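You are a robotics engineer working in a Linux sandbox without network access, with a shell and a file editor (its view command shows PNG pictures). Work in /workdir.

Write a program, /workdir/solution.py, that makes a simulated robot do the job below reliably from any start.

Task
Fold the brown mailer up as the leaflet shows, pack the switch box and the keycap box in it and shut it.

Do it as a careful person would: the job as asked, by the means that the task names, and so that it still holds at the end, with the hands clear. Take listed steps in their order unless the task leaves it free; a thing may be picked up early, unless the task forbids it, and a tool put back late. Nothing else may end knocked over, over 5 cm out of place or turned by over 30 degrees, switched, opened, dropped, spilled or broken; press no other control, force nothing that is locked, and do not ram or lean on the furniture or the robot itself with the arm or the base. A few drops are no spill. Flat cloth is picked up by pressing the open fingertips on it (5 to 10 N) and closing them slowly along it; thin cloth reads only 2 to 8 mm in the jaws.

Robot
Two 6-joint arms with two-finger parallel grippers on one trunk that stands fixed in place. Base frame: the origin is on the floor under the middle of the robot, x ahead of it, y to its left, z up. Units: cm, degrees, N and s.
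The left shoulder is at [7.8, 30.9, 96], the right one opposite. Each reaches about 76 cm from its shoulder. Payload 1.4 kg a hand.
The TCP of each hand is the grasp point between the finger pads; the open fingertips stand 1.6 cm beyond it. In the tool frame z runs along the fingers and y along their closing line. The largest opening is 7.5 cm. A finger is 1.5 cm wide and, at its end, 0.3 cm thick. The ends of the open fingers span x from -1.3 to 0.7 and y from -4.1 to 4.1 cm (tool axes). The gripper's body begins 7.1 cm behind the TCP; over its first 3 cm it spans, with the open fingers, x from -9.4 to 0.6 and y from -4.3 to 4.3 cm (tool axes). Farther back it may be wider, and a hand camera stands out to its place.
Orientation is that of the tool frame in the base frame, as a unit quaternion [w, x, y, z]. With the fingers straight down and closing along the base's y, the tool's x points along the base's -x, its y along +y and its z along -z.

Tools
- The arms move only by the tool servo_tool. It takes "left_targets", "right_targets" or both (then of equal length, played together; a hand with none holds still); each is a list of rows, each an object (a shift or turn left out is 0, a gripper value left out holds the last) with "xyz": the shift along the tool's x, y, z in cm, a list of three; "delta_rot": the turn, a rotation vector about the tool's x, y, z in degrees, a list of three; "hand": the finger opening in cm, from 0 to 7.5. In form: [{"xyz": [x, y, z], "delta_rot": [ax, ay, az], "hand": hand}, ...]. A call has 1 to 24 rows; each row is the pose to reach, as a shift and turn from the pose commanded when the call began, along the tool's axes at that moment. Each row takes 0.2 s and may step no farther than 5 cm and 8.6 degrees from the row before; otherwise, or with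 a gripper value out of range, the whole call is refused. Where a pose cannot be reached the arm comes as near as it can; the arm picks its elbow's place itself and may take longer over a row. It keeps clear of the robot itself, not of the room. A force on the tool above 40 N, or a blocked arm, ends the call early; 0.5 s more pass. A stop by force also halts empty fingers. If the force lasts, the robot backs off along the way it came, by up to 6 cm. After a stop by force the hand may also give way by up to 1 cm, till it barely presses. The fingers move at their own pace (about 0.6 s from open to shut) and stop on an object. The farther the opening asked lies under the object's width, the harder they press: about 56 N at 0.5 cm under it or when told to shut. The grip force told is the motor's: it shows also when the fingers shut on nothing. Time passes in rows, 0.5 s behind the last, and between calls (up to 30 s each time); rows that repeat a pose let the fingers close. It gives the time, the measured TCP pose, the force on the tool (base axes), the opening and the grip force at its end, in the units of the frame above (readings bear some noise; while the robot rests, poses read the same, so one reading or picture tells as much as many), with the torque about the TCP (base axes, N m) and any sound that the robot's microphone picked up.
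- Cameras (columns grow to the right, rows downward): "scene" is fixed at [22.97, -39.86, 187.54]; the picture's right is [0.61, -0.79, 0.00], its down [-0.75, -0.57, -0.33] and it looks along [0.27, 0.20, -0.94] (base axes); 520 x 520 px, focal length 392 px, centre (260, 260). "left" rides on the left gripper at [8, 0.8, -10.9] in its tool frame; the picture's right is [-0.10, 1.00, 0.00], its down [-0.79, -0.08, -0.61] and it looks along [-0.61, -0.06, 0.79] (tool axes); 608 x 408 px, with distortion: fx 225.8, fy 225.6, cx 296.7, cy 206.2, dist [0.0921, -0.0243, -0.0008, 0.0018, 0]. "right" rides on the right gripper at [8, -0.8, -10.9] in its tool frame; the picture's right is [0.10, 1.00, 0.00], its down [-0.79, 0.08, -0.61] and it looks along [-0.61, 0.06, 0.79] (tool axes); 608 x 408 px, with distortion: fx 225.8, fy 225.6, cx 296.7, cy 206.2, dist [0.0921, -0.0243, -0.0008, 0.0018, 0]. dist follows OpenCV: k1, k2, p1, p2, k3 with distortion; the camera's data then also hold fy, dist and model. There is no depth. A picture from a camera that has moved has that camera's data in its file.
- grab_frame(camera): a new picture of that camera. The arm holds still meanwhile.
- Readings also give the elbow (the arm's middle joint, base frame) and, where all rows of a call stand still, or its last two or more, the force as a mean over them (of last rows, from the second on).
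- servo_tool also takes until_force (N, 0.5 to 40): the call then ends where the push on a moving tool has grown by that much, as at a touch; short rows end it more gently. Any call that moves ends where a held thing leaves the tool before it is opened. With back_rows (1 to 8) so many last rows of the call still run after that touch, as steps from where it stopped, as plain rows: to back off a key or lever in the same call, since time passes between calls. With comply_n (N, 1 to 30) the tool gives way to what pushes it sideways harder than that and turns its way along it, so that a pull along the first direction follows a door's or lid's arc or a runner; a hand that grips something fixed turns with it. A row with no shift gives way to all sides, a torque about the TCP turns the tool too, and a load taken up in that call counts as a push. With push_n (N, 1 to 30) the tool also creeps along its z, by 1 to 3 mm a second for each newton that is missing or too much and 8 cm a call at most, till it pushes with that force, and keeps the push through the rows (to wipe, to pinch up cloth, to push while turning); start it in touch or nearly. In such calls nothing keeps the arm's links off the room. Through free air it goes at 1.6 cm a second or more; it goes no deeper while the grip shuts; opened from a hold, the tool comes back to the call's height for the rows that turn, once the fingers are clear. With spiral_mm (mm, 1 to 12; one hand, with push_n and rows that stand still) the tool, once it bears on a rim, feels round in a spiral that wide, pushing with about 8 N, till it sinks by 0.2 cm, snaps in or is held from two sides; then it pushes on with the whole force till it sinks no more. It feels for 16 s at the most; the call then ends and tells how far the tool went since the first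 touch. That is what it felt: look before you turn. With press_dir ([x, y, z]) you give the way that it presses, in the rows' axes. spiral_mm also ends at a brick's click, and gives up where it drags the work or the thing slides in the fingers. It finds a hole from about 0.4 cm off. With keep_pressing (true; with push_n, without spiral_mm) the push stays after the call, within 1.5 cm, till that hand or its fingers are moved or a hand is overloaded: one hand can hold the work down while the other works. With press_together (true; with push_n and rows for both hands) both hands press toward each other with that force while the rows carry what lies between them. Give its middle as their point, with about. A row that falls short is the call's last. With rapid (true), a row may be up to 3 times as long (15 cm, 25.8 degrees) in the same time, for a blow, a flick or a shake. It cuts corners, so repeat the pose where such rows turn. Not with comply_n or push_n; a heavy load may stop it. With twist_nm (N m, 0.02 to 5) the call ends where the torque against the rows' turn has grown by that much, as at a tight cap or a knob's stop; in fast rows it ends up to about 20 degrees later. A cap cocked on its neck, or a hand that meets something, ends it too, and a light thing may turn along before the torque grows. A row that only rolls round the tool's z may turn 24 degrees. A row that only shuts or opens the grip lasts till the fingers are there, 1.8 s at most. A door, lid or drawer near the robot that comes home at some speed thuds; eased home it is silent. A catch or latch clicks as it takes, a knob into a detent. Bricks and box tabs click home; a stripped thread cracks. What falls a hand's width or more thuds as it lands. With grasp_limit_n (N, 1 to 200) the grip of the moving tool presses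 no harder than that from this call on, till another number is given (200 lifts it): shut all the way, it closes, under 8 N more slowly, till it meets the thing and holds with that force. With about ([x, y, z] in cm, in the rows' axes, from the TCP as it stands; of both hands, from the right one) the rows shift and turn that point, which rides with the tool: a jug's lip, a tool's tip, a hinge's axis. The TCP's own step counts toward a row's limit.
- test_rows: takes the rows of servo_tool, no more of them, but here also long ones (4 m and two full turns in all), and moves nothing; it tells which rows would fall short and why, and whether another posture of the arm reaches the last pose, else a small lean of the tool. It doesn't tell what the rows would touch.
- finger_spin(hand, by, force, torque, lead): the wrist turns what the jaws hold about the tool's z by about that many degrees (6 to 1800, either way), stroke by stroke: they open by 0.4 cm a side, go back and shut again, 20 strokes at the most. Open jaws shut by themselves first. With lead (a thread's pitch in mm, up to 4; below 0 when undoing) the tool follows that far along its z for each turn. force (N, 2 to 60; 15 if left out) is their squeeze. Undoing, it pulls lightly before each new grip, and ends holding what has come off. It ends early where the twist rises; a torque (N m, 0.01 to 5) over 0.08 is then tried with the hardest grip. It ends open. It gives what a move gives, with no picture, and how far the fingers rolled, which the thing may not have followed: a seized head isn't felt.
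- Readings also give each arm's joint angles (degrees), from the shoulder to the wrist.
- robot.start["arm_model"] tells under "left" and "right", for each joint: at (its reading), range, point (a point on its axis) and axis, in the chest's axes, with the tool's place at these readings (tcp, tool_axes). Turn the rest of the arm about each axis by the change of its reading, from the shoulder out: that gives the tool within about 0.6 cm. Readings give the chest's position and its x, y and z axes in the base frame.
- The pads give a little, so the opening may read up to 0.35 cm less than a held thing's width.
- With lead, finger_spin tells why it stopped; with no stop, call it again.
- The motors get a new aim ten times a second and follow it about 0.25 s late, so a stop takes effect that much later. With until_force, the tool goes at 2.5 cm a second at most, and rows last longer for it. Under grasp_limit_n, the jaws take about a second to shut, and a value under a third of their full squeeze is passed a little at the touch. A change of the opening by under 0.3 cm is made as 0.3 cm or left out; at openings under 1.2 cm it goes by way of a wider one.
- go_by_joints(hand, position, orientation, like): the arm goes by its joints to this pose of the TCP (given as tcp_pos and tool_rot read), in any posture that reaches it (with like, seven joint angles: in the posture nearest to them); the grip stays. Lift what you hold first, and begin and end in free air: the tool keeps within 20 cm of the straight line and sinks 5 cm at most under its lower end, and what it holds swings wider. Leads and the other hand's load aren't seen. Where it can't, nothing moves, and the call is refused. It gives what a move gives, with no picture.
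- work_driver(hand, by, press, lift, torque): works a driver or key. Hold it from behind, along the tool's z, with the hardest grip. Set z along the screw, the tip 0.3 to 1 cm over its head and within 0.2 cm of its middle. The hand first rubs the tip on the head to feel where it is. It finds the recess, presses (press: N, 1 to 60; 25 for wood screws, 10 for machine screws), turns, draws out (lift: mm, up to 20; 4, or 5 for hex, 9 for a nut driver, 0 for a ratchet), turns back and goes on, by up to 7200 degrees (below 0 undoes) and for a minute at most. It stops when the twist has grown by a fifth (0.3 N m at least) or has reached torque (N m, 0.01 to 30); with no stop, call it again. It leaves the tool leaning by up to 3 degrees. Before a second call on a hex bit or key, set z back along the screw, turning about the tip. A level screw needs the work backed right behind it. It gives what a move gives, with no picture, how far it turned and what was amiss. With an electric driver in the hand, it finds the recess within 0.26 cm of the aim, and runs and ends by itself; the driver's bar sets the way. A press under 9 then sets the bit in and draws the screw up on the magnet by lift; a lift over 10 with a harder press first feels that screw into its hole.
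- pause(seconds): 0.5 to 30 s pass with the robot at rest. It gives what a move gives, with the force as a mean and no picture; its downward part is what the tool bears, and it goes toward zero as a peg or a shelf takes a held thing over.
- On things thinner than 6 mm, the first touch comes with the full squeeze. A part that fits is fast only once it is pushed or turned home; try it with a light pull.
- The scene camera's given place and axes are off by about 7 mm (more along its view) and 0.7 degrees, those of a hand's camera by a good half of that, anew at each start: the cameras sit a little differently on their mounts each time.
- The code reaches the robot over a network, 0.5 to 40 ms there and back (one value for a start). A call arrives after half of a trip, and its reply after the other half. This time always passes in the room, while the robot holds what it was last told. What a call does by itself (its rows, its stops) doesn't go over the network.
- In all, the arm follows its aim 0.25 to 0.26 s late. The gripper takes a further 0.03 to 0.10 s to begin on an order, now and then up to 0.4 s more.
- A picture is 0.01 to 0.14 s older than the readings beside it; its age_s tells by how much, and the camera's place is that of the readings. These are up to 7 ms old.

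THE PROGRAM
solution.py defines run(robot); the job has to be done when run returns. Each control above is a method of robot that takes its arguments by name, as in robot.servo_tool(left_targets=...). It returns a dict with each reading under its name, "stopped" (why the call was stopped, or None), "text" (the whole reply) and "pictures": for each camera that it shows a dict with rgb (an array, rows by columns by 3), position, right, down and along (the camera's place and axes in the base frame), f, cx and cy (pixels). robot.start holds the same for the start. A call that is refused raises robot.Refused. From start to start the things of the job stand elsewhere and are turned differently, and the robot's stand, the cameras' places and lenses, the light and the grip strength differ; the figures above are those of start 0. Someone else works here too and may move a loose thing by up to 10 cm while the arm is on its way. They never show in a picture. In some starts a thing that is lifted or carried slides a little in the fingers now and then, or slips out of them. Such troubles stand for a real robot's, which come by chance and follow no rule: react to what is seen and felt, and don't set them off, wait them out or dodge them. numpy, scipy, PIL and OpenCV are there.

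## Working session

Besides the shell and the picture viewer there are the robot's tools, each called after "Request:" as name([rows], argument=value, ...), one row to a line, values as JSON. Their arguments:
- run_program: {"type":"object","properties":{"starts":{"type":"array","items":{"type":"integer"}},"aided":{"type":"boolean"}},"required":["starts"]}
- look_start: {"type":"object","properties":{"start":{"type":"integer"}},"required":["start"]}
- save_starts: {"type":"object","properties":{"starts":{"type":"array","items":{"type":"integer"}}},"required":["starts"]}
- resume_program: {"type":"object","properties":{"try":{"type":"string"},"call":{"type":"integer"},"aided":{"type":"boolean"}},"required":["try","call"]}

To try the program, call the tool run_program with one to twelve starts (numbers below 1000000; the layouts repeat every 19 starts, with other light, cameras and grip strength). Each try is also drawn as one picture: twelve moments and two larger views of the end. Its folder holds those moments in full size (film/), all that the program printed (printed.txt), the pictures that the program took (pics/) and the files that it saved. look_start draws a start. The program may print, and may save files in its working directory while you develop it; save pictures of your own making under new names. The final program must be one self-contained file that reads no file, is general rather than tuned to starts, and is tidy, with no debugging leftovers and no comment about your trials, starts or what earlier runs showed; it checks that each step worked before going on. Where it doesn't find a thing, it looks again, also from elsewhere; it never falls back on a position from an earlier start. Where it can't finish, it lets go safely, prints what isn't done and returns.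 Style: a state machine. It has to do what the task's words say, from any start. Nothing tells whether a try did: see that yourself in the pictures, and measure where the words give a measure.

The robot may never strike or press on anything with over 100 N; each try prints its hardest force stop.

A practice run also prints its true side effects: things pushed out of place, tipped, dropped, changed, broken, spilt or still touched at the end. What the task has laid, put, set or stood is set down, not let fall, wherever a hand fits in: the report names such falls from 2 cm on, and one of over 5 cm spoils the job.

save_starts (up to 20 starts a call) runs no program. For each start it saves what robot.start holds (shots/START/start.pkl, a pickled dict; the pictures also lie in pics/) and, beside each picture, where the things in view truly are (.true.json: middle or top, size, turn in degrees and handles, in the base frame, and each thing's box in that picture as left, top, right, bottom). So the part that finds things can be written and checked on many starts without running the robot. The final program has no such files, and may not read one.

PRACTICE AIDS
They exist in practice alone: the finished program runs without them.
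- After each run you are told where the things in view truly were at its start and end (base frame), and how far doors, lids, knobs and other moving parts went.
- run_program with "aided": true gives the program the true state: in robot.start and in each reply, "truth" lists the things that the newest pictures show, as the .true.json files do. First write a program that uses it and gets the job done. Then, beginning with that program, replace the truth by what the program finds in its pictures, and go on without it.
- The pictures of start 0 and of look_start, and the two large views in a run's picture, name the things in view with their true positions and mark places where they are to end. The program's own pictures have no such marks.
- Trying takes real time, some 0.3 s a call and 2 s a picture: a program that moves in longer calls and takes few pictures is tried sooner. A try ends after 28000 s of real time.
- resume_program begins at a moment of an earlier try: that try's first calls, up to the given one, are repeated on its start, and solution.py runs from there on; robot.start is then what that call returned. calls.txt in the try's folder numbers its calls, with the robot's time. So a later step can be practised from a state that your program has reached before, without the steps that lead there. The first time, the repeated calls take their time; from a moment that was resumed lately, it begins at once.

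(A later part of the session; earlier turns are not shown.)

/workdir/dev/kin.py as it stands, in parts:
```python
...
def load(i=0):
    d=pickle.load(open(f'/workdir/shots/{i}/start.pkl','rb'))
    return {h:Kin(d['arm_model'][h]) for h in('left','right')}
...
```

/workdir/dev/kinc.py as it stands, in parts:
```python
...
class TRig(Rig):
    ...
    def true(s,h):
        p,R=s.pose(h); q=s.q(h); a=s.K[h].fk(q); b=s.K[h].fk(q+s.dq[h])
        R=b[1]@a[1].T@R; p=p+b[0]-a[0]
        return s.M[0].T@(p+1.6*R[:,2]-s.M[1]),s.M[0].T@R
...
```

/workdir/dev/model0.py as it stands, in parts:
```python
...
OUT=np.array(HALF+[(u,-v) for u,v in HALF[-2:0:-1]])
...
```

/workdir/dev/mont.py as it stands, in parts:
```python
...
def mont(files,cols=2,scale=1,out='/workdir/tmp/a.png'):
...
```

```bash
cd /workdir && ls && ls dev src runs | head -100 && cat src/a_motion.py
```

```text
dev
pics
runs
shots
solution.py
src
start0
tmp
dev:
base.py
e1.py
e2.py
e3.py
e4.py
e5.py
e6.py
e7.py
e8.py
hand.py
kin.py
kinc.py
mk
mock.py
model0.py
mont.py
see
xp.py

runs:
002_start18
003_start18
004_start18
005_start18
006_start18
007_start18
008_start18
009_start18
010_start18
011_start18
012_start18
013_start18
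014_start18
015_start18
016_start18
017_start18
018_start18
019_start18
020_start18
021_start18
022_start18
023_start18
024_start18

src:
a_motion.py
import numpy as np
import cv2

HANDS = ("left", "right")
UP = np.array([0.0, 0.0, 1.0])
TIP = 1.4            # from the TCP to the fingertips, cm


# ---------------------------------------------------------------- geometry

def vec(*a):
    return np.array(a, float)


def unit(v):
    v = np.asarray(v, float)
    return v / np.linalg.norm(v)


def exp_rot(v):
    return cv2.Rodrigues(np.asarray(v, float))[0]


def log_rot(R):
    w = 0.5 * vec(R[2, 1] - R[1, 2], R[0, 2] - R[2, 0], R[1, 0] - R[0, 1])
    s, c = np.linalg.norm(w), 0.5 * (np.trace(R) - 1)
    if s < 1e-5:
        return w if c > 0 else cv2.Rodrigues(R)[0].ravel()
    return w * np.arctan2(s, c) / s


def rot(axis, deg):
    return exp_rot(unit(axis) * np.radians(deg))


def square(R):
    u, _, vt = np.linalg.svd(R)
    return u @ vt


def quat_matrix(q):
    w, x, y, z = unit(q)
    return np.array([[1 - 2 * (y * y + z * z), 2 * (x * y - w * z), 2 * (x * z + w * y)],
                     [2 * (x * y + w * z), 1 - 2 * (x * x + z * z), 2 * (y * z - w * x)],
                     [2 * (x * z - w * y), 2 * (y * z + w * x), 1 - 2 * (x * x + y * y)]])


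def heading(deg):
    return vec(np.cos(np.radians(deg)), np.sin(np.radians(deg)), 0)


def wrap(deg):
    return (deg + 180) % 360 - 180


def lean(toward, deg, yaw):
    """Tool axes: upright with the camera looking along yaw, then the fingers swung by deg toward a heading."""
    upright = np.column_stack([-heading(yaw), heading(yaw + 90), -UP])
    return rot(heading(toward - 90), deg) @ upright


class Aim:
    """A fingertip pose, with the jaw opening and the force that the tip is to exert."""

    def __init__(self, p, R, grip=None, force=(0, 0, 0)):
        self.p, self.R, self.grip, self.force = np.array(p, float), R, grip, np.array(force, float)

    def toward(self, other, s):
        R = self.R @ exp_rot(s * log_rot(self.R.T @ other.R))
        return Aim(self.p + s * (other.p - self.p), R, other.grip, self.force + s * (other.force - self.force))

    def shifted(self, d, grip=None, force=(0, 0, 0)):
        return Aim(self.p + d, self.R, grip, force)


# ---------------------------------------------------------------- arms

class Blocked(Exception):
    """A move ended early."""


class Arm:
    """One arm: kinematics, calibration, and aims that make up for the joints' friction and softness."""

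    PLAY = np.radians([0.32, 0.85, 0.6, 0.5, 0.42, 0.42])       # lag of a moving joint behind its aim
    STIFFNESS = vec(80, 80, 80, 10, 10, 10) * 100               # N cm / rad
    JOINTS = [0, 1, 3, 4, 5, 6]

    def __init__(self, name, start):
        model, k = start["arm_model"][name], self.JOINTS
        chest = np.array(start["chest position"], float)
        self.name = name
        self.home = np.radians(model["at"])[k]
        self.limits = np.radians(model["range"])[k]
        self.points = np.array(model["point"])[k] + chest
        self.axes = np.array([unit(a) for a in np.array(model["axis"])[k]])
        self.R0 = square(np.array(model["tool_axes"]).T)
        self.p0 = np.array(model["tcp"]) + chest + TIP * self.R0[:, 2]
        self.offset = np.zeros(6)        # true joint angles less the read ones
        self.read(start)
        self.resync()

    def fk(self, q):
        """Fingertip place, tool axes and Jacobian."""
        R, t, points, axes = np.eye(3), np.zeros(3), np.empty((6, 3)), np.empty((6, 3))
        for i in range(6):
            points[i], axes[i] = R @ self.points[i] + t, R @ self.axes[i]
            r = exp_rot(self.axes[i] * (q[i] - self.home[i]))
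            t, R = t + R @ (self.points[i] - r @ self.points[i]), R @ r
        p = R @ self.p0 + t
        return p, R @ self.R0, np.vstack([np.cross(axes, p - points).T, axes.T])

    def ik(self, p, R, q, margin=0.0):
        """Joint angles nearest to a pose, and what is left of the error; the tip's place goes before its axes."""
        weight = vec(1, 1, 1, 6, 6, 6)
        low, high = self.limits[:, 0] + margin, self.limits[:, 1] - margin
        low[2] += 3 * margin
        for _ in range(40):
            here, axes, J = self.fk(q)
            e, J = weight * np.r_[p - here, log_rot(R @ axes.T)], weight[:, None] * J
            step = np.linalg.solve(J.T @ J + 0.3 * np.eye(6), J.T @ e)
            free = ~((q <= low) & (step < 0) | (q >= high) & (step > 0))
            if not free.all():
                J = J * free
                step = np.linalg.solve(J.T @ J + 0.3 * np.eye(6), J.T @ e)
            q = np.clip(q + step * min(1.0, 0.4 / (np.abs(step).max() + 1e-12)), low, high)
            if np.abs(step).max() < 1e-4:
                break
        return q, np.linalg.norm(e)

    def read(self, reply):
        n = self.name
        R = quat_matrix(reply[n + "_tool_rot"])
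        self.reading = (np.array(reply[n + "_tcp_pos"], float), R)
        self.q = self.ik(self.reading[0] + TIP * R[:, 2], R, np.radians(reply[n + "_joint angles"])[self.JOINTS], -0.05)[0]
        self.gap = reply[n + "_finger_gap"]
        self.force = np.array(reply[n + "_ft_force"], float)

    def pose(self):
        """Where the fingertips truly are."""
        return Aim(*self.fk(self.q + self.offset)[:2])

    def resync(self):
        self.sent = self.reading
        self.goal, self.q_goal = self.pose(), self.q.copy()
        self.lead, self.bias = np.zeros(6), np.zeros(6)

    def command(self, aim):
        """The TCP pose to send so that the fingertips get to aim."""
        q = self.ik(aim.p, aim.R, self.q_goal + self.offset, np.radians(5))[0] - self.offset
        self.lead = np.clip(self.lead + 6 * (q - self.q_goal), -self.PLAY, self.PLAY)
        self.goal, self.q_goal = aim, q
        load = self.fk(q)[2][:3].T @ aim.force / self.STIFFNESS
        p, R, _ = self.fk(np.clip(q + self.lead + self.bias + load, self.limits[:, 0] + 0.03, self.limits[:, 1] - 0.03))
        return p - TIP * R[:, 2], R

    def miss(self):
        return self.fk(self.q_goal + self.offset)[0] - self.pose().p

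    def correct(self):
        """Lean each joint's aim toward what is left of its error."""
        e = self.q_goal - self.q
        off = np.abs(e) > np.radians(0.1)
        pulling = self.lead * np.sign(e) > 0.7 * self.PLAY
        self.bias = np.clip(self.bias + 0.8 * e * (off & pulling), -0.1, 0.1)
        self.lead = np.where(off, np.sign(e) * self.PLAY, self.lead)


class Rig:
    """Both arms, moved along paths of fingertip aims."""

    def __init__(self, robot):
        self.robot, self.reply = robot, robot.start
        self.arms = {h: Arm(h, robot.start) for h in HANDS}

    def take(self, reply):
        self.reply = reply
        for arm in self.arms.values():
            arm.read(reply)

    def move(self, paths, speed=18.0, **options):
        """Play the hands' paths together, point by point; speed in cm/s."""
        paths = {h: p if isinstance(p, list) else [p] for h, p in paths.items()}
        rows = {h: [] for h in paths}
        for k in range(max(map(len, paths.values()))):
            legs = {h: (self.arms[h].goal, p[min(k, len(p) - 1)]) for h, p in paths.items()}
            count = max(max(np.linalg.norm(b.p - a.p) / (0.2 * speed), np.linalg.norm(log_rot(a.R.T @ b.R)) / 0.11,
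                            np.linalg.norm(b.force - a.force) / 2.0, 1) for a, b in legs.values())
            count = int(np.ceil(count - 1e-6))
            for i in range(1, count + 1):
                for h, (a, b) in legs.items():
                    rows[h].append((*self.arms[h].command(a.toward(b, i / count)), b.grip))
        self.send(rows, options)

    def send(self, rows, options):
        rows = self.subdivide(rows)
        for first in range(0, len(next(iter(rows.values()))), 24):
            targets = {}
            for h, line in rows.items():
                p0, R0 = self.arms[h].sent
                targets[h + "_targets"] = [
                    {"xyz": (R0.T @ (p - p0)).tolist(), "delta_rot": np.degrees(log_rot(R0.T @ R)).tolist(),
                     **({} if grip is None else {"hand": float(grip)})} for p, R, grip in line[first:first + 24]]
                self.arms[h].sent = line[first:first + 24][-1][:2]
            self.take(self.robot.servo_tool(**targets, **options))
            if self.reply["stopped"] or "out of reach" in self.reply["text"]:
                for h in rows:
                    self.arms[h].resync()
                raise Blocked(self.reply["stopped"] or
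                              next(line for line in self.reply["text"].split("\n") if "out of reach" in line))

    def subdivide(self, rows):
        """Split the rows that step farther than the servo allows."""
        last = {h: Aim(*self.arms[h].sent) for h in rows}
        out = {h: [] for h in rows}
        for step in zip(*rows.values()):
            aims = {h: Aim(*row) for h, row in zip(rows, step)}
            count = int(1 + max(max(np.linalg.norm(a.p - last[h].p) / 4.7, np.linalg.norm(log_rot(last[h].R.T @ a.R)) / 0.14)
                                for h, a in aims.items()))
            for h, a in aims.items():
                out[h] += [(b.p, b.R, b.grip) for b in (last[h].toward(a, (i + 1) / count) for i in range(count))]
            last = aims
        return out

    def settle(self, hands, within=0.15, tries=3):
        """Bring the hands onto their aims by what the readings tell."""
        for _ in range(tries):
            off = [self.arms[h] for h in hands if np.linalg.norm(self.arms[h].miss()) > within]
            if not off:
                return
            for arm in off:
                arm.correct()
            self.move({arm.name: arm.goal for arm in off})
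```

```bash
cd /workdir && cat dev/xp.py && cat dev/mk && cat dev/e8.py && cat dev/hand.py && cat dev/see
```

```text
import pickle
LOG=open('log.txt','w')
def log(*a): print(*a,file=LOG,flush=True)
np.set_printoptions(suppress=True,linewidth=200)
SHORT={'front wall':'F','back wall':'B','lid':'Lid','tuck flap':'T','left outer wall':'Lo','left wall top':'Lt','left inner wall':'Li','right outer wall':'Ro','right wall top':'Rt','right inner wall':'Ri','left front ear':'LFe','right front ear':'RFe','left back ear':'LBe','right back ear':'RBe','left lid wing':'Lw','right lid wing':'Rw'}
def tsum(tr):
    s=''
    for t in tr or []:
        if t['name']=='brown mailer': s=f"M{t['centre'][0]},{t['centre'][1]},{t['centre'][2]} {t['yaw']+90:.0f} t{t['tilt']} "+s
        elif t['name'][13:] in SHORT and abs(t['now'])>.6: s+=f"{SHORT[t['name'][13:]]}={t['now']:.0f} "
    return s
class Spy:
    def __init__(s,r,n=0): s.r=r; s.n=n; s.start=r.start; s.Refused=r.Refused; s.truth=r.start.get('truth')
    def __getattr__(s,k):
        f=getattr(s.r,k)
        def g(**a):
            s.n+=1; r=f(**a); s.truth=r.get('truth') or s.truth
            odd=[l for l in r['text'].split('\n') if not l.startswith(('left_','right_','time_s','chest','left joints allow','right joints allow','stops so far','taken'))]
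            if odd: log('  call',s.n,odd)
            return r
        return g
def mkarm(d):
    a=Arm.__new__(Arm); a.__dict__.update(d); a.goal=Aim(**d['goal']); return a
class X:
    """experiment helper working in the mailer's frame"""
    def __init__(s,robot,dq=None,state=None):
        s.spy=Spy(robot)
        if state:
            st=pickle.loads(state); s.g=Rig.__new__(Rig); s.g.robot=s.spy; s.g.arms={h:mkarm(d) for h,d in st['arms'].items()}; s.g.reply=robot.start; s.spy.n=st['n']; s.M=st['M']
        else:
            s.g=Rig(s.spy)
            for h in HANDS: s.g.arms[h].offset=np.radians(dq[h]); s.g.arms[h].resync()
            s.frame()
    def save(s,tag):
        pickle.dump({'arms':{h:dict(vars(a),goal=vars(a.goal)) for h,a in s.g.arms.items()},'n':s.spy.n,'M':s.M},open(tag+'.st','wb')); log('SAVED',tag,'call',s.spy.n)
    def frame(s):
        for t in s.spy.truth or []:
            if t['name']=='brown mailer': s.M=(rot(UP,t['yaw']+90),vec(*t['centre'][:2],74))
    def W(s,a): return Aim(s.M[0]@a.p+s.M[1],s.M[0]@a.R,a.grip,s.M[0]@a.force)
    def mv(s,l=None,r=None,speed=18,settle='',**k):
        P={h:[s.W(a) for a in (p if isinstance(p,list) else [p])] for h,p in (('left',l),('right',r)) if p is not None}
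        try: s.g.move(P,speed,**k)
        except Blocked: pass
        for h in P:
            a=s.g.arms[h]; p,R,_=a.fk(a.q_goal+a.offset); e=np.degrees(np.linalg.norm(log_rot(R.T@a.goal.R)))
            if e>3: log('UNREACH',h,round(e),np.degrees(a.q_goal).round())
        if settle: s.g.settle([h for h in HANDS if h[0] in settle])
    def st(s,tag='',hands='lr'):
        o=f'{tag} #{s.spy.n}'
        for h in HANDS:
            if h[0] in hands:
                a=s.g.arms[h]; o+=f" {h[0]}:{(s.M[0].T@(a.pose().p-s.M[1])).round(2)} e{(s.M[0].T@-a.miss()).round(1)} F{(s.M[0].T@a.force).round(0)}"
        log(o,tsum(s.spy.truth))
    def snap(s,*cams):
        for c in cams:
            r=s.spy.grab_frame(camera={'l':'left','r':'right','s':'scene'}[c])
DQ18={'left':[0.26,-0.05,0.83,-0.55,2.01,1.95],'right':[-0.17,1.52,-1.62,2.05,1.13,3.12]}
def cs(t): return np.cos(np.radians(t)),np.sin(np.radians(t))
def fing(p,R,g,side=0,f=(0,0,0)): return Aim(vec(*p)-side*g/2*R[:,1],R,g,f)
#!/bin/bash
# mk exp [statefile]
cd /workdir; cat src/a_motion.py dev/xp.py > solution.py
if [ -n "$2" ]; then python3 -c "print('STATE=',open('$2','rb').read())" >> solution.py; fi
cat dev/$1.py >> solution.py;  python3 dev/mock.py 18 && grep -E "UNREACH|CLOSE|out of" tmp/mock/log.txt | head
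def run(robot):
    x=X(robot,state=STATE)
    def P(th,g,r=2.2,f=0,up=0):
        c,s=cs(th)
        return Aim((-5.15-r*c,-3,.15+r*s+up),rot((0,1,0),th-90)@lean(90,25,90),g,(0,0,-f))
    x.mv(r=[P(t,0,f=3) for t in (100,120,135,150)],speed=4); x.st('d','r'); x.spy.pause(seconds=12); x.st('held','r')
    x.mv(r=[P(t,0,f=1) for t in (120,90)],speed=4)
    for k in range(4):
        x.M=(rot(UP,11.5)@x.M[0],x.M[1]+(-.8,-1.4,0)); x.mv(r=P(90,0))
    x.mv(r=P(90,0),settle='r'); x.st('turned','r'); x.frame()
    x.mv(r=P(90,0,f=3))
    # left front ear
    R=lean(-90,35,-90)
    def E(th,r=3.4,d=.5):
        c,s=cs(th); return Aim((-5.15+r*s-d*c,8.5+r*c+d*s,2.5),R,0)
    x.mv(l=[Aim((-8,16,10),R,0),Aim((-7,12,2.5),R,0)],settle='l')
    for th in (30,60,90,120,150): x.mv(l=[E(th-15),E(th)],speed=5); x.st(f'ear{th}')
    x.snap('l','r'); x.spy.pause(seconds=8)
    x.mv(l=[E(120),E(90),E(70),E(70).shifted(vec(0,6,6))],speed=6); x.st('off','l')
    # lift and get under
    x.mv(r=P(90,0,up=3),speed=5); x.st('lifted','r')
    def RL(lat,pitch=25): return rot((1,0,0),-lat)@lean(0,pitch,0)
    x.mv(l=[Aim((-1,24,6),RL(45),0),Aim((-1,23,.9),RL(45),0)],settle='l'); x.mv(l=Aim((-1,19.8,.9),RL(45),0),speed=4); x.st('under'); x.snap('l')
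    def C(a,top=0,r=4.2,d=.45):
        dr=lambda t:vec(*cs(t)); t=a+top; c,s=cs(t)
        return vec(8.85,.15)+5.77*dr(a)+.7*dr(a+top/2)+r*dr(t)+d*vec(s,-c)
    x.mv(l=Aim((-1,*C(12)),RL(45),0),r=P(90,0),speed=4); x.mv(r=P(90,0,f=6)); x.st('down'); x.save('d')
    for a,top,lat in [(30,0,45),(50,0,45),(70,0,45),(90,0,40),(90,30,35),(90,60,25),(90,90,10)]:
        x.mv(l=Aim((-1,*C(a,top)),RL(lat),0),speed=5); x.st(f's{a},{top}')
    x.snap('l','r'); x.save('e')
    v,z=C(90,90,3.2,0)
    x.mv(l=[Aim((-1,v,z+.2),RL(0),0)]+[fing((-1,v,z+.2),RL(0),g,-1) for g in (1.5,3,9.4-v)],speed=4); x.st('opened','l')
    for zz in (5,4,3,2.3): x.mv(l=fing((-1,v,zz),RL(0),9.4-v,-1),speed=4); x.st(f'z{zz}','l')
    x.snap('l','r'); x.save('f')
    for g in (3,2,1.4,0): x.mv(l=fing((-1,9.1,2.3),RL(0),max(g,1),1).shifted(0,g),speed=4); x.st(f'g{g} {x.g.arms["left"].gap}','l')
    x.snap('l','r')
    x.mv(l=[Aim((-1,8.6,2.3),RL(0),4)]*3+[Aim((-1,8.6,10),RL(0),4)]); x.st('free','l'); x.snap('l','r')
import numpy as np
from scipy.spatial import cKDTree
def _grid(f,na,nb):
    a,b=np.meshgrid(np.linspace(0,1,na),np.linspace(0,1,nb)); return np.stack(f(a.ravel(),b.ravel()),-1)
H=[0,2.5,4,5.2,6.3,7,8]; XL=[-.5,-2.7,-4,-5,-7,-9.4,-9.4]; TH=[.3,.7,1.1,1.7,2.3,2.5,2.5]
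def _finger():
    P=[]
    for h in np.arange(0,8.01,.4):
        xl,t=np.interp(h,H,XL),np.interp(h,H,TH)
        for x in np.linspace(xl,.6,int((.6-xl)/.5)+2):
            for y in np.linspace(0,t,int(t/.8)+2): P.append((x,y,-h))
    return np.array(P)
def _box(lo,hi,s=.7):
    G=np.stack(np.meshgrid(*[np.linspace(a,b,int((b-a)/s)+2) for a,b in zip(lo,hi)]),-1).reshape(-1,3)
    return G[((G==lo)|(G==hi)).any(1)]
def cyl(a,b,r):
    d=(b-a)/np.linalg.norm(b-a); e=np.cross(d,(.3,.5,.81)); e/=np.linalg.norm(e); f=np.cross(d,e)
    t,w=np.meshgrid(np.linspace(0,1,int(np.linalg.norm(b-a)/.9)+2),np.linspace(0,6.283,20)); t,w=t.ravel()[:,None],w.ravel()[:,None]
    return a+t*(b-a)+r*(np.cos(w)*e+np.sin(w)*f)
FING=_finger()
BODY=np.vstack([_box((-9.6,-4.6,-10.5),(.6,4.6,-8)),_box((-9.6,-1.5,-12.5),(-7.3,1.5,-10.5)),cyl(np.array([-4.45,0,-10.5]),np.array([-4.45,0,-24]),2.9)])
def cam(s): return np.vstack([_box((-1.6,-.5+.4*s,-13.5),(7,.5+.4*s,-12.5)),_box((6.4,-1.2+.8*s,-14.2),(9.4,1.2+.8*s,-11.2))])
def handpts(name,p,R,g):
    L=np.vstack([FING+(0,g/2,0),FING*(1,-1,1)-(0,g/2,0),BODY,cam(1 if name=='left' else -1)])
    return L@R.T+p
def gap(A,B): return cKDTree(A).query(B,distance_upper_bound=12)[0].min()
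#!/bin/bash
cd /workdir; R=$(ls -d runs/* | tail -1); cut -c1-220 $R/log.txt | tail -${3:-60}; python3 dev/mont.py ${2:-3} ${4:-1} $(ls $R/pics/*.png | grep -v 000_ | tail -${1:-6})
```

```bash
cd /workdir && cat dev/mock.py && cat dev/model0.py && cat dev/mont.py && cat shots/18/pics/000_scene.true.json | head -c 6000; ls shots/18 shots/18/pics; ls runs/024_start18 runs/024_start18/pics runs/024_start18/film; nproc
```

```text
import sys,pickle,os,runpy,numpy as np
sys.path.insert(0,'/workdir/dev')
from kin import *
class Refused(Exception): pass
class Mock:
    Refused=Refused
    def __init__(s,i):
        s.start=pickle.load(open(f'/workdir/shots/{i}/start.pkl','rb')); s.K=load(i); s.q={h:s.K[h].at.copy() for h in s.K}; s.g={h:7.5 for h in s.K}; import json; s.start['truth']=json.load(open(f'/workdir/shots/{i}/pics/000_scene.true.json'))['things']
    def rep(s,text=''):
        d={'stopped':None,'text':text,'pictures':{},'time_s':0}
        for h in s.K:
            p,R,_,_=s.K[h].fk(s.q[h]); q=Rot.from_matrix(R).as_quat()
            d.update({h+'_tcp_pos':list(p),h+'_tool_rot':[q[3],*q[:3]],h+'_joint angles':list(np.insert(s.q[h],2,0)),h+'_ft_force':[0,0,0],h+'_torque':[0,0,0],h+'_finger_gap':s.g[h],h+'_grip_force':0})
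        return d
    def servo_tool(s,**k):
        text=''
        for h in s.K:
            rows=k.get(h+'_targets')
            if not rows: continue
            assert len(rows)<=24
            p,R,_,_=s.K[h].fk(s.q[h])
            for r in rows:
                q,e=s.K[h].ik(p+R@r['xyz'],R@Rot.from_rotvec(np.radians(r['delta_rot'])).as_matrix(),s.q[h]); s.q[h]=q; s.g[h]=r.get('hand',s.g[h])
                if e>.3: text=f'{h} hand out of reach {q.round(0)}'; break
        return s.rep(text)
    def pause(s,**k): return s.rep()
    def test_rows(s,**k): return s.rep('every row is in reach')
    def grab_frame(s,camera): return {'pictures':{camera:s.start['pictures'][camera]},'text':'taken'}
os.makedirs('/workdir/tmp/mock',exist_ok=True); os.chdir('/workdir/tmp/mock')
G={'__name__':'sol'}; exec(compile(open('/workdir/solution.py').read(),'solution.py','exec'),G)
from hand import *
now={}; worst=[99,99]; cmd=G['Arm'].command; send=G['Rig'].send; grip={}
def command(a,aim):
    r=cmd(a,aim)
    if aim.grip is not None: grip[a.name]=aim.grip
    p,R,_=a.fk(a.q_goal+a.offset); now[a.name]=P=handpts(a.name,p,R,grip.get(a.name,a.gap))
    if len(now)==2: worst[0]=min(worst[0],gap(now['left'][::2],now['right'][::2]))
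    worst[1]=min(worst[1],P[2*len(FING):,2].min()-74); return r
def send2(g,rows,o):
    send(g,rows,o)
    if worst[0]<1.5 or worst[1]<1.5: G['log']('CLOSE call',g.robot.n,np.round(worst,1))
    worst[:]=99,99
G['Arm'].command=command; G['Rig'].send=send2
m=Mock(int(sys.argv[1]))
if 'STATE' in G:
    st=pickle.loads(G['STATE'])
    for h,d in st['arms'].items():
        m.q[h]=m.K[h].ik(*d['sent'],np.degrees(d['q']))[0]; m.g[h]=d['gap']
    for t in m.start['truth']:
        if t['name']=='brown mailer': t['centre']=list(st['M'][1]); t['yaw']=np.degrees(np.arctan2(st['M'][0][1,0],st['M'][0][0,0]))-90
G['run'](m)
import numpy as np, cv2
from scipy.spatial.transform import Rotation as Rot
def project(cam,P,R=None,t=None):
    R=np.column_stack([cam['right'],cam['down'],cam['along']]) if R is None else R
    t=cam['position'] if t is None else t
    c=(P-t)@R; z=np.maximum(c[...,2],1e-3); x=c[...,0]/z; y=c[...,1]/z
    ok=c[...,2]>1
    if 'dist' in cam:
        k1,k2,p1,p2,k3=cam['dist']; r=x*x+y*y; ok&=r<2.6; r=np.minimum(r,2.6); s=1+k1*r+k2*r*r
        x,y=x*s+2*p1*x*y+p2*(r+2*x*x),y*s+p1*(r+2*y*y)+2*p2*x*y
    return np.stack([cam['cx']+cam['f']*x,cam['cy']+cam.get('fy',cam['f'])*y],-1),ok
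HALF=[(-9.9,0),(-10.2,.7),(-10.9,1),(-10.9,8.5),(-10.75,8.5),(-10.75,11),(-9.2,13.3),(-5.8,13.3),(-5.5,13),(-5.5,8.7),(-5.15,8.85),(-5.15,14.62),(-4.8,14.62),(-4.75,20.95),(4.75,20.95),(4.8,14.62),(5.15,14.62),(5.15,8.85),(5.5,8.7),(5.5,13),(5.8,13.3),(9.2,13.3),(10.75,11),(10.75,8.5),(11,8),(11.9,9.6),(13.5,11.3),(15.8,12.65),(18.3,12.65),(20.2,7.75),(20.93,7.75),(20.93,7.3),(24.5,7.2),(25.6,6.7),(26.05,5.7),(26.05,0)]
OUT=np.array(HALF+[(u,-v) for u,v in HALF[-2:0:-1]])
def samples(poly,step=.3):
    P=[];N=[]
    for a,b in zip(poly,np.roll(poly,-1,0)):
        L=np.linalg.norm(b-a); n=int(L/step)
        if L<.8: continue
        d=(b-a)/L
        for s in (np.arange(n)+.5)/n: P.append(a+s*(b-a)); N.append((-d[1],d[0]))
    return np.array(P),np.array(N)
def chroma(rgb):
    f=cv2.GaussianBlur(rgb.astype('f4'),(0,0),.7)
    return (f[...,0]-f[...,2])
def fitflat(cam,M,out=OUT,h=.2):
    R=Rot.from_matrix(np.column_stack([cam['right'],cam['down'],cam['along']])).as_matrix(); t=np.array(cam['position'])
    P,N=samples(out); P3=np.c_[P,np.full(len(P),h)]@M[0].T+M[1]; N3=np.c_[N,np.zeros(len(P))]@M[0].T
    C=chroma(cam['rgb']); G=cam['rgb'].astype('f4').mean(2)
    for rng in [40,30,20,12,8,5,3,3]:
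        x,ok=project(cam,P3,R,t); x2,_=project(cam,P3+.05*np.cross(N3,(0,0,1)),R,t); x3,_=project(cam,P3+.05*N3,R,t)
        d=x2-x; n=np.c_[-d[:,1],d[:,0]]; n/=np.linalg.norm(n,axis=1)[:,None]+1e-9; n*=np.sign(((x3-x)*n).sum(1))[:,None]
        s=np.arange(-rng-2,rng+2.1,.5); X=(x[:,None]+s[None,:,None]*n[:,None]).astype('f4')
        pr=cv2.remap(C,X[...,0],X[...,1],cv2.INTER_LINEAR,borderValue=np.nan)
        gr=np.nan_to_num(pr[:,:-4]-pr[:,4:]); k=(gr*np.exp(-.5*(s[2:-2]/rng)**2)).argmax(1); i=np.arange(len(k))
        k=np.clip(k,1,gr.shape[1]-2); a,b,c=gr[i,k-1],gr[i,k],gr[i,k+1]
        off=s[2:-2][k]+.5*np.clip(.5*(a-c)/(a-2*b+c-1e-6),-1,1); good=ok&(b>15)
        tgt=x+off[:,None]*n
        for it in range(4):
            f=lambda dd:((project(cam,P3,Rot.from_rotvec(dd[3:]).as_matrix()@R,t+dd[:3])[0]-tgt)*n).sum(1)[good]
            r=f(np.zeros(6)); J=np.column_stack([(f(e*1e-4)-r)/1e-4 for e in np.eye(6)])
            w=1/(1+(r/(rng/4))**2)**2
            dd=-np.linalg.solve(J.T@(J*w[:,None])+np.diag([1,1,1,300,300,300])*rng,J.T@(w*r))
            R=Rot.from_rotvec(dd[3:]).as_matrix()@R; t=t+dd[:3]
    return R,t,good.sum(),np.median(np.abs(r))
import sys,cv2,numpy as np
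def mont(files,cols=2,scale=1,out='/workdir/tmp/a.png'):
    ims=[cv2.imread(f) if isinstance(f,str) else f for f in files]
    ims=[cv2.resize(i,None,fx=scale,fy=scale,interpolation=cv2.INTER_CUBIC if scale>1 else cv2.INTER_AREA) for i in ims]
    for i,f in zip(ims,files):
        if isinstance(f,str): cv2.putText(i,f.split('/')[-1][:-4],(4,14),0,.5,(0,255,255),1)
    h=max(i.shape[0] for i in ims); w=max(i.shape[1] for i in ims); R=-(-len(ims)//cols)
    W=np.zeros((h*R,w*cols,3),'u1')
    for k,i in enumerate(ims): W[h*(k//cols):h*(k//cols)+i.shape[0],w*(k%cols):w*(k%cols)+i.shape[1]]=i
    cv2.imwrite(out,W)
if __name__=='__main__': mont(sys.argv[3:],int(sys.argv[1]),float(sys.argv[2]))
{"time_s": 0.0, "things": [{"name": "brown mailer", "centre": [46.7, -5.1, 74.1], "size": [17.6, 10.3, 0.3], "yaw": -65.0, "tilt": 0, "foot_top_z": [74.0, 74.3], "box": [212, 290, 276, 372]}, {"name": "switch box", "centre": [43.2, 23.0, 74.8], "size": [9.0, 4.6, 1.7], "yaw": 169.0, "tilt": 0, "foot_top_z": [74.0, 75.7], "box": [174, 444, 235, 481]}, {"name": "brown mailer inside", "top": [47.1, -4.9, 74.3], "size": [13.2, 7.6], "yaw": -65.0}, {"name": "keycap box", "centre": [44.4, -28.8, 74.8], "size": [8.5, 4.0, 1.7], "yaw": -149.0, "tilt": 0, "foot_top_z": [74.0, 75.7], "box": [268, 230, 312, 255]}, {"name": "screen spray", "centre": [44.0, 45.6, 79.5], "size": [3.0, 3.0, 10.2], "yaw": -90.0, "tilt": 0, "foot_top_z": [74.4, 84.6]}, {"name": "air blower", "centre": [43.5, 52.3, 79.8], "size": [4.0, 4.0, 10.8], "yaw": -90.0, "tilt": 0, "foot_top_z": [74.4, 85.2]}, {"name": "red lens brush", "centre": [43.0, 58.8, 78.8], "size": [2.0, 2.0, 8.9], "yaw": -90.0, "tilt": 0, "foot_top_z": [74.4, 83.3]}, {"name": "putty pot", "centre": [52.5, 48.3, 76.9], "size": [5.0, 5.0, 5.0], "yaw": -90.0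, "tilt": 0, "foot_top_z": [74.4, 79.4]}, {"name": "folded teal t-shirt", "centre": [56.4, -52.6, 76.9], "size": [28.6, 37.2, 2.0], "yaw": -89.0, "tilt": 0, "foot_top_z": [76.0, 77.9], "box": [188, 112, 353, 208]}, {"name": "lens fluid bottle", "centre": [53.0, 55.3, 77.4], "size": [1.6, 1.6, 6.1], "yaw": -90.0, "tilt": 0, "foot_top_z": [74.4, 80.5]}, {"name": "folded black t-shirt", "centre": [58.1, -52.1, 74.9], "size": [28.6, 37.2, 2.0], "yaw": -91.0, "tilt": 0, "foot_top_z": [73.6, 76.2], "box": [186, 134, 351, 217]}, {"name": "cleaning caddy", "centre": [53.3, 52.8, 75.2], "size": [20.6, 30.6, 2.4], "yaw": -90.0, "tilt": 0, "foot_top_z": [74.0, 76.4]}, {"name": "brown mailer left inner wall", "centre": [39.2, 11.3, 74.1], "handles": [[38.3, 13.2, 74.1]], "moves": "turns", "axis": [0.91, 0.42, 0.0], "pivot": [40.3, 8.8, 74.1], "now": -0.0, "shut_open": [90.0, 0.0], "box": [223, 398, 282, 435]}, {"name": "brown mailer left wall top", "centre": [40.5, 8.5, 74.1], "moves": "turns", "axis": [0.91, 0.42, 0.0], "pivot": [40.6, 8.2, 74.1], "now": -0.0, "shut_open": [90.0, 0.0], "box": [223, 395, 279, 404]}, {"name": "brown mailer right front ear", "centre": [44.1, -18.2, 74.1], "handles": [[45.1, -19.6, 74.1]], "moves": "turns", "axis": [-0.91, -0.42, 0.0], "pivot": [42.9, -16.2, 74.1], "now": -0.0, "shut_open": [90.0, 0.0], "box": [263, 271, 292, 291]}]}shots/18:
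pics
start.pkl

shots/18/pics:
000_left.json
000_left.png
000_left.true.json
000_right.json
000_right.png
000_right.true.json
000_scene.json
000_scene.png
000_scene.true.json
runs/024_start18:
calls.txt
film
film.png
log.txt
pics
printed.txt
solution.py
u.st

runs/024_start18/film:
00_63s.png
01_83s.png
02_97s.png
03_100s.png
04_164s.png
05_194s.png
06_229s.png
07_260s.png
08_321s.png
09_351s.png
10_412s.png
11_423s.png

runs/024_start18/pics:
061_scene.json
061_scene.png
071_right.json
071_right.png
2
```

View /workdir/start0/pics/000_scene.png

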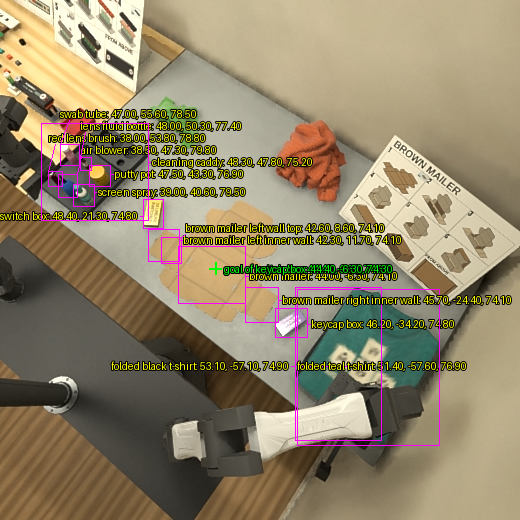

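View /workdir/runs/024_start18/film.png

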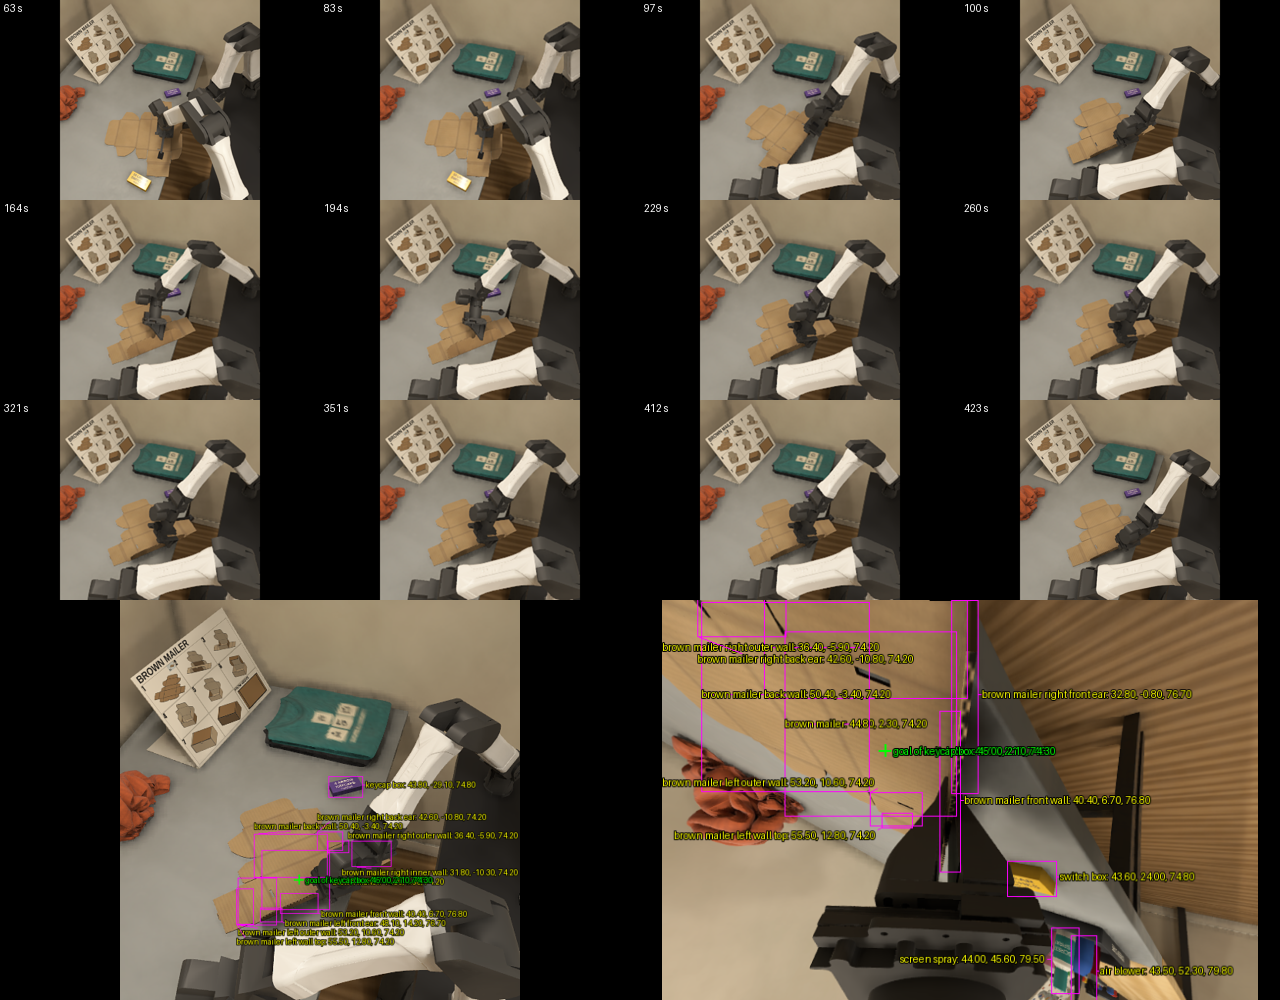

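```bash
cd /workdir && cat runs/024_start18/log.txt | cut -c1-200; cat dev/e7.py; cat dev/e6.py; ls pics tmp; cat runs/024_start18/printed.txt | head -20
```

```text
d #47 r:[-2.71 -2.72  1.71] e[0.9 0.3 0. ] F[ 1. -3.  5.] M44.9,1.7,74.1 -47 t0 F=133 RBe=1 
held #48 r:[-2.71 -2.72  1.71] e[0.9 0.3 0. ] F[ 1. -3.  5.] M44.9,1.7,74.1 -47 t0 F=133 RBe=1 
held #49 r:[-2.71 -2.72  1.71] e[0.9 0.3 0. ] F[ 1. -3.  5.] M44.9,1.8,74.1 -47 t0 F=134 RBe=1 
held #50 r:[-2.71 -2.72  1.71] e[0.9 0.3 0. ] F[ 1. -3.  5.] M44.9,1.8,74.1 -47 t0 F=134 RBe=1 
back #52 r:[-4.96 -3.12  2.47] e[-0.  -0.1  0.1] F[ 1.  3. -1.] M44.3,2.1,74.2 -46 t0 F=80 Ro=1 RBe=1 
+5 #54 M44.3,2.1,74.2 -46 t0 F=80 Ro=1 RBe=1 
+5 #55 M44.3,2.1,74.2 -46 t0 F=80 Ro=1 RBe=1 
+10 #56 M44.3,2.1,74.2 -46 t0 F=80 Ro=1 RBe=1 
+10 #57 M44.3,2.1,74.2 -46 t0 F=80 Ro=1 RBe=1 
+30 #58 M44.3,2.1,74.2 -46 t0 F=80 Ro=1 RBe=1 
+30 #59 M44.3,2.1,74.2 -46 t0 F=80 Ro=1 RBe=1 
+30 #60 M44.3,2.1,74.2 -46 t0 F=80 Ro=1 RBe=1 
+30 #61 M44.3,2.1,74.2 -46 t0 F=80 Ro=1 RBe=1 
+30 #62 M44.3,2.1,74.2 -46 t0 F=80 Ro=1 RBe=1 
+30 #63 M44.3,2.1,74.2 -46 t0 F=80 Ro=1 RBe=1 
SAVED u call 64
unfold #65 r:[-6.18 -3.    2.32] e[-0.1  0.   0.2] F[ 2. -7.  2.] M44.7,2.1,74.2 -46 t0 F=65 RBe=1 
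back #67 r:[-5.82 -3.01  2.27] e[ 0.1 -0.   0.1] F[-2.  2. -2.] M44.7,2.1,74.2 -46 t0 F=69 RBe=1 
unfold #69 r:[-6.85 -3.03  1.61] e[-0.1 -0.  -0.1] F[-1.  2.  0.] M44.8,2.3,74.6 -46 t5 F=50 RBe=1 
back #71 r:[-5.72 -2.96  2.19] e[ 0.2  0.  -0. ] F[-0.  4. -2.] M44.8,2.3,74.2 -46 t0 F=70 RBe=1 
def run(robot):
    x=X(robot,state=STATE)
    def P(th,g,r=2.2,f=0):
        c,s=np.cos(np.radians(th)),np.sin(np.radians(th))
        return Aim((-5.15-r*c,-3,.15+r*s),rot((0,1,0),th-90)@lean(90,25,90),g,(0,0,-f))
    x.mv(r=[P(t,0,f=3) for t in (75,100,120,135)],speed=4); x.st('d','r')
    for t in (30,30,30): x.spy.pause(seconds=t); x.st('held','r')
    x.mv(r=[P(95,0,f=1)],speed=4); x.mv(r=[P(95,6),P(95,6)]); x.st('back','r'); x.snap('r')
    for t in (5,5,10,10,30,30,30,30,30,30): x.spy.pause(seconds=t); x.st(f'+{t}','')
    x.mv(r=[P(85,0)]); x.save('u')
    for m in (65,45):
        x.mv(r=[P(m,0,f=0)],speed=4); x.st('unfold','r')
        x.mv(r=[P(70,0)],speed=4); x.mv(r=[P(70,6),P(70,6)]); x.st('back','r'); x.mv(r=[P(70,0)])
def run(robot):
    x=X(robot,state=STATE)
    RH=lean(-90,28,-90); H=vec(-2.2,2,.5)
    x.mv(l=Aim(H+UP,RH,0),r=Aim((-15,-7,8),lean(45,30,90),4),settle='l')
    x.mv(l=[Aim(H,RH),Aim(H,RH,None,(0,0,-12))],speed=2)
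    def Q(u,z,ln,g=3):
        R=rot((0,1,0),-ln)@lean(90,25,90); return Aim(vec(u,-2,z)+g/2*R[:,1]*np.sign(R[0,1]),R,g)
    def P(th,r=4.3,d=.2):
        c,s=np.cos(np.radians(th)),np.sin(np.radians(th))
        a=Q(-5.15-r*c-d*s,.15+r*s-d*c,np.interp(th,[0,45,90],[45,45,35]),np.interp(th,[0,45,90],[3,2,1.2])); a.force=np.clip(th/4,0,4)*vec(s,0,c); return a
    x.mv(r=[Q(-13,0,45),Q(-11.8,-1.5,45)],speed=6); x.mv(r=Q(-10,-1.3,45),speed=3); x.st('under'); x.snap('r')
    last=0
    for m in [0,6,12,20,30,45,60,75]:
        x.mv(r=[P(t) for t in list(range(last,m,10))+[m]],speed=4); x.st(f'd{m}','r'); last=m
        if m>=12:
            a=P(m); b=Aim(a.p+vec(-1.2*np.sin(np.radians(m)),0,-1.2*np.cos(np.radians(m))),a.R,5)
            x.mv(r=[b,b,b],speed=4); x.st('back','r')
            if m==30: x.spy.pause(seconds=20); x.st('later','r')
    x.snap('r','l'); x.spy.pause(seconds=20); x.st('later'); x.save('b')
pics:

tmp:
D.pkl
a.png
b.png
c.png
d.png
geo.py
lay.py
mock
rect.py
t.py
```

```bash
cd /workdir && cat > tmp/lay2.py <<'E'
import json,glob,numpy as np,cv2,sys
sys.path.insert(0,'dev')
from model0 import OUT
ims=[]
for i in range(19):
    T={}
    for f in glob.glob(f'shots/{i}/pics/*.true.json'):
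        for t in json.load(open(f))['things']: T[t['name']]=t
    im=np.full((210,390,3),255,'u1'); S=3
    px=lambda P:np.c_[195-S*P[:,1],210-S*(P[:,0]-15)].astype('i4')
    for x in range(20,90,10): cv2.line(im,(0,210-S*(x-15)),(390,210-S*(x-15)),(225,225,225))
    for y in range(-60,70,10): cv2.line(im,(195-S*y,0),(195-S*y,210),(225,225,225) if y else (160,160,160))
    for n,t in T.items():
        if 'size' not in t or 'centre' not in t: continue
        a=np.radians(t['yaw']); R=np.array([[np.cos(a),-np.sin(a)],[np.sin(a),np.cos(a)]])
        if n=='brown mailer':
            R=R@np.array([[0,-1],[1,0]]); cv2.polylines(im,[px(OUT@R.T+t['centre'][:2])],True,(30,90,160),1); continue
        P=np.array([(1,1),(1,-1),(-1,-1),(-1,1)])*np.array(t['size'][:2])/2
        c=(0,180,220) if n=='switch box' else (200,0,160) if n=='keycap box' else (0,0,0)
        cv2.polylines(im,[px(P@R.T+t['centre'][:2])],True,c,1)
    cv2.putText(im,str(i),(4,14),0,.5,(0,0,255),1); cv2.rectangle(im,(0,0),(389,209),(0,0,0)); ims.append(im)
    if i in(0,6,15): print(i,[(n,t['centre'],t['size']) for n,t in T.items() if 'size' in t and 'centre' in t and t['centre'][0]>58])
from mont import mont
mont(ims,4)
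E
python3 tmp/lay2.py
```

```text
0 []
6 []
15 []
```

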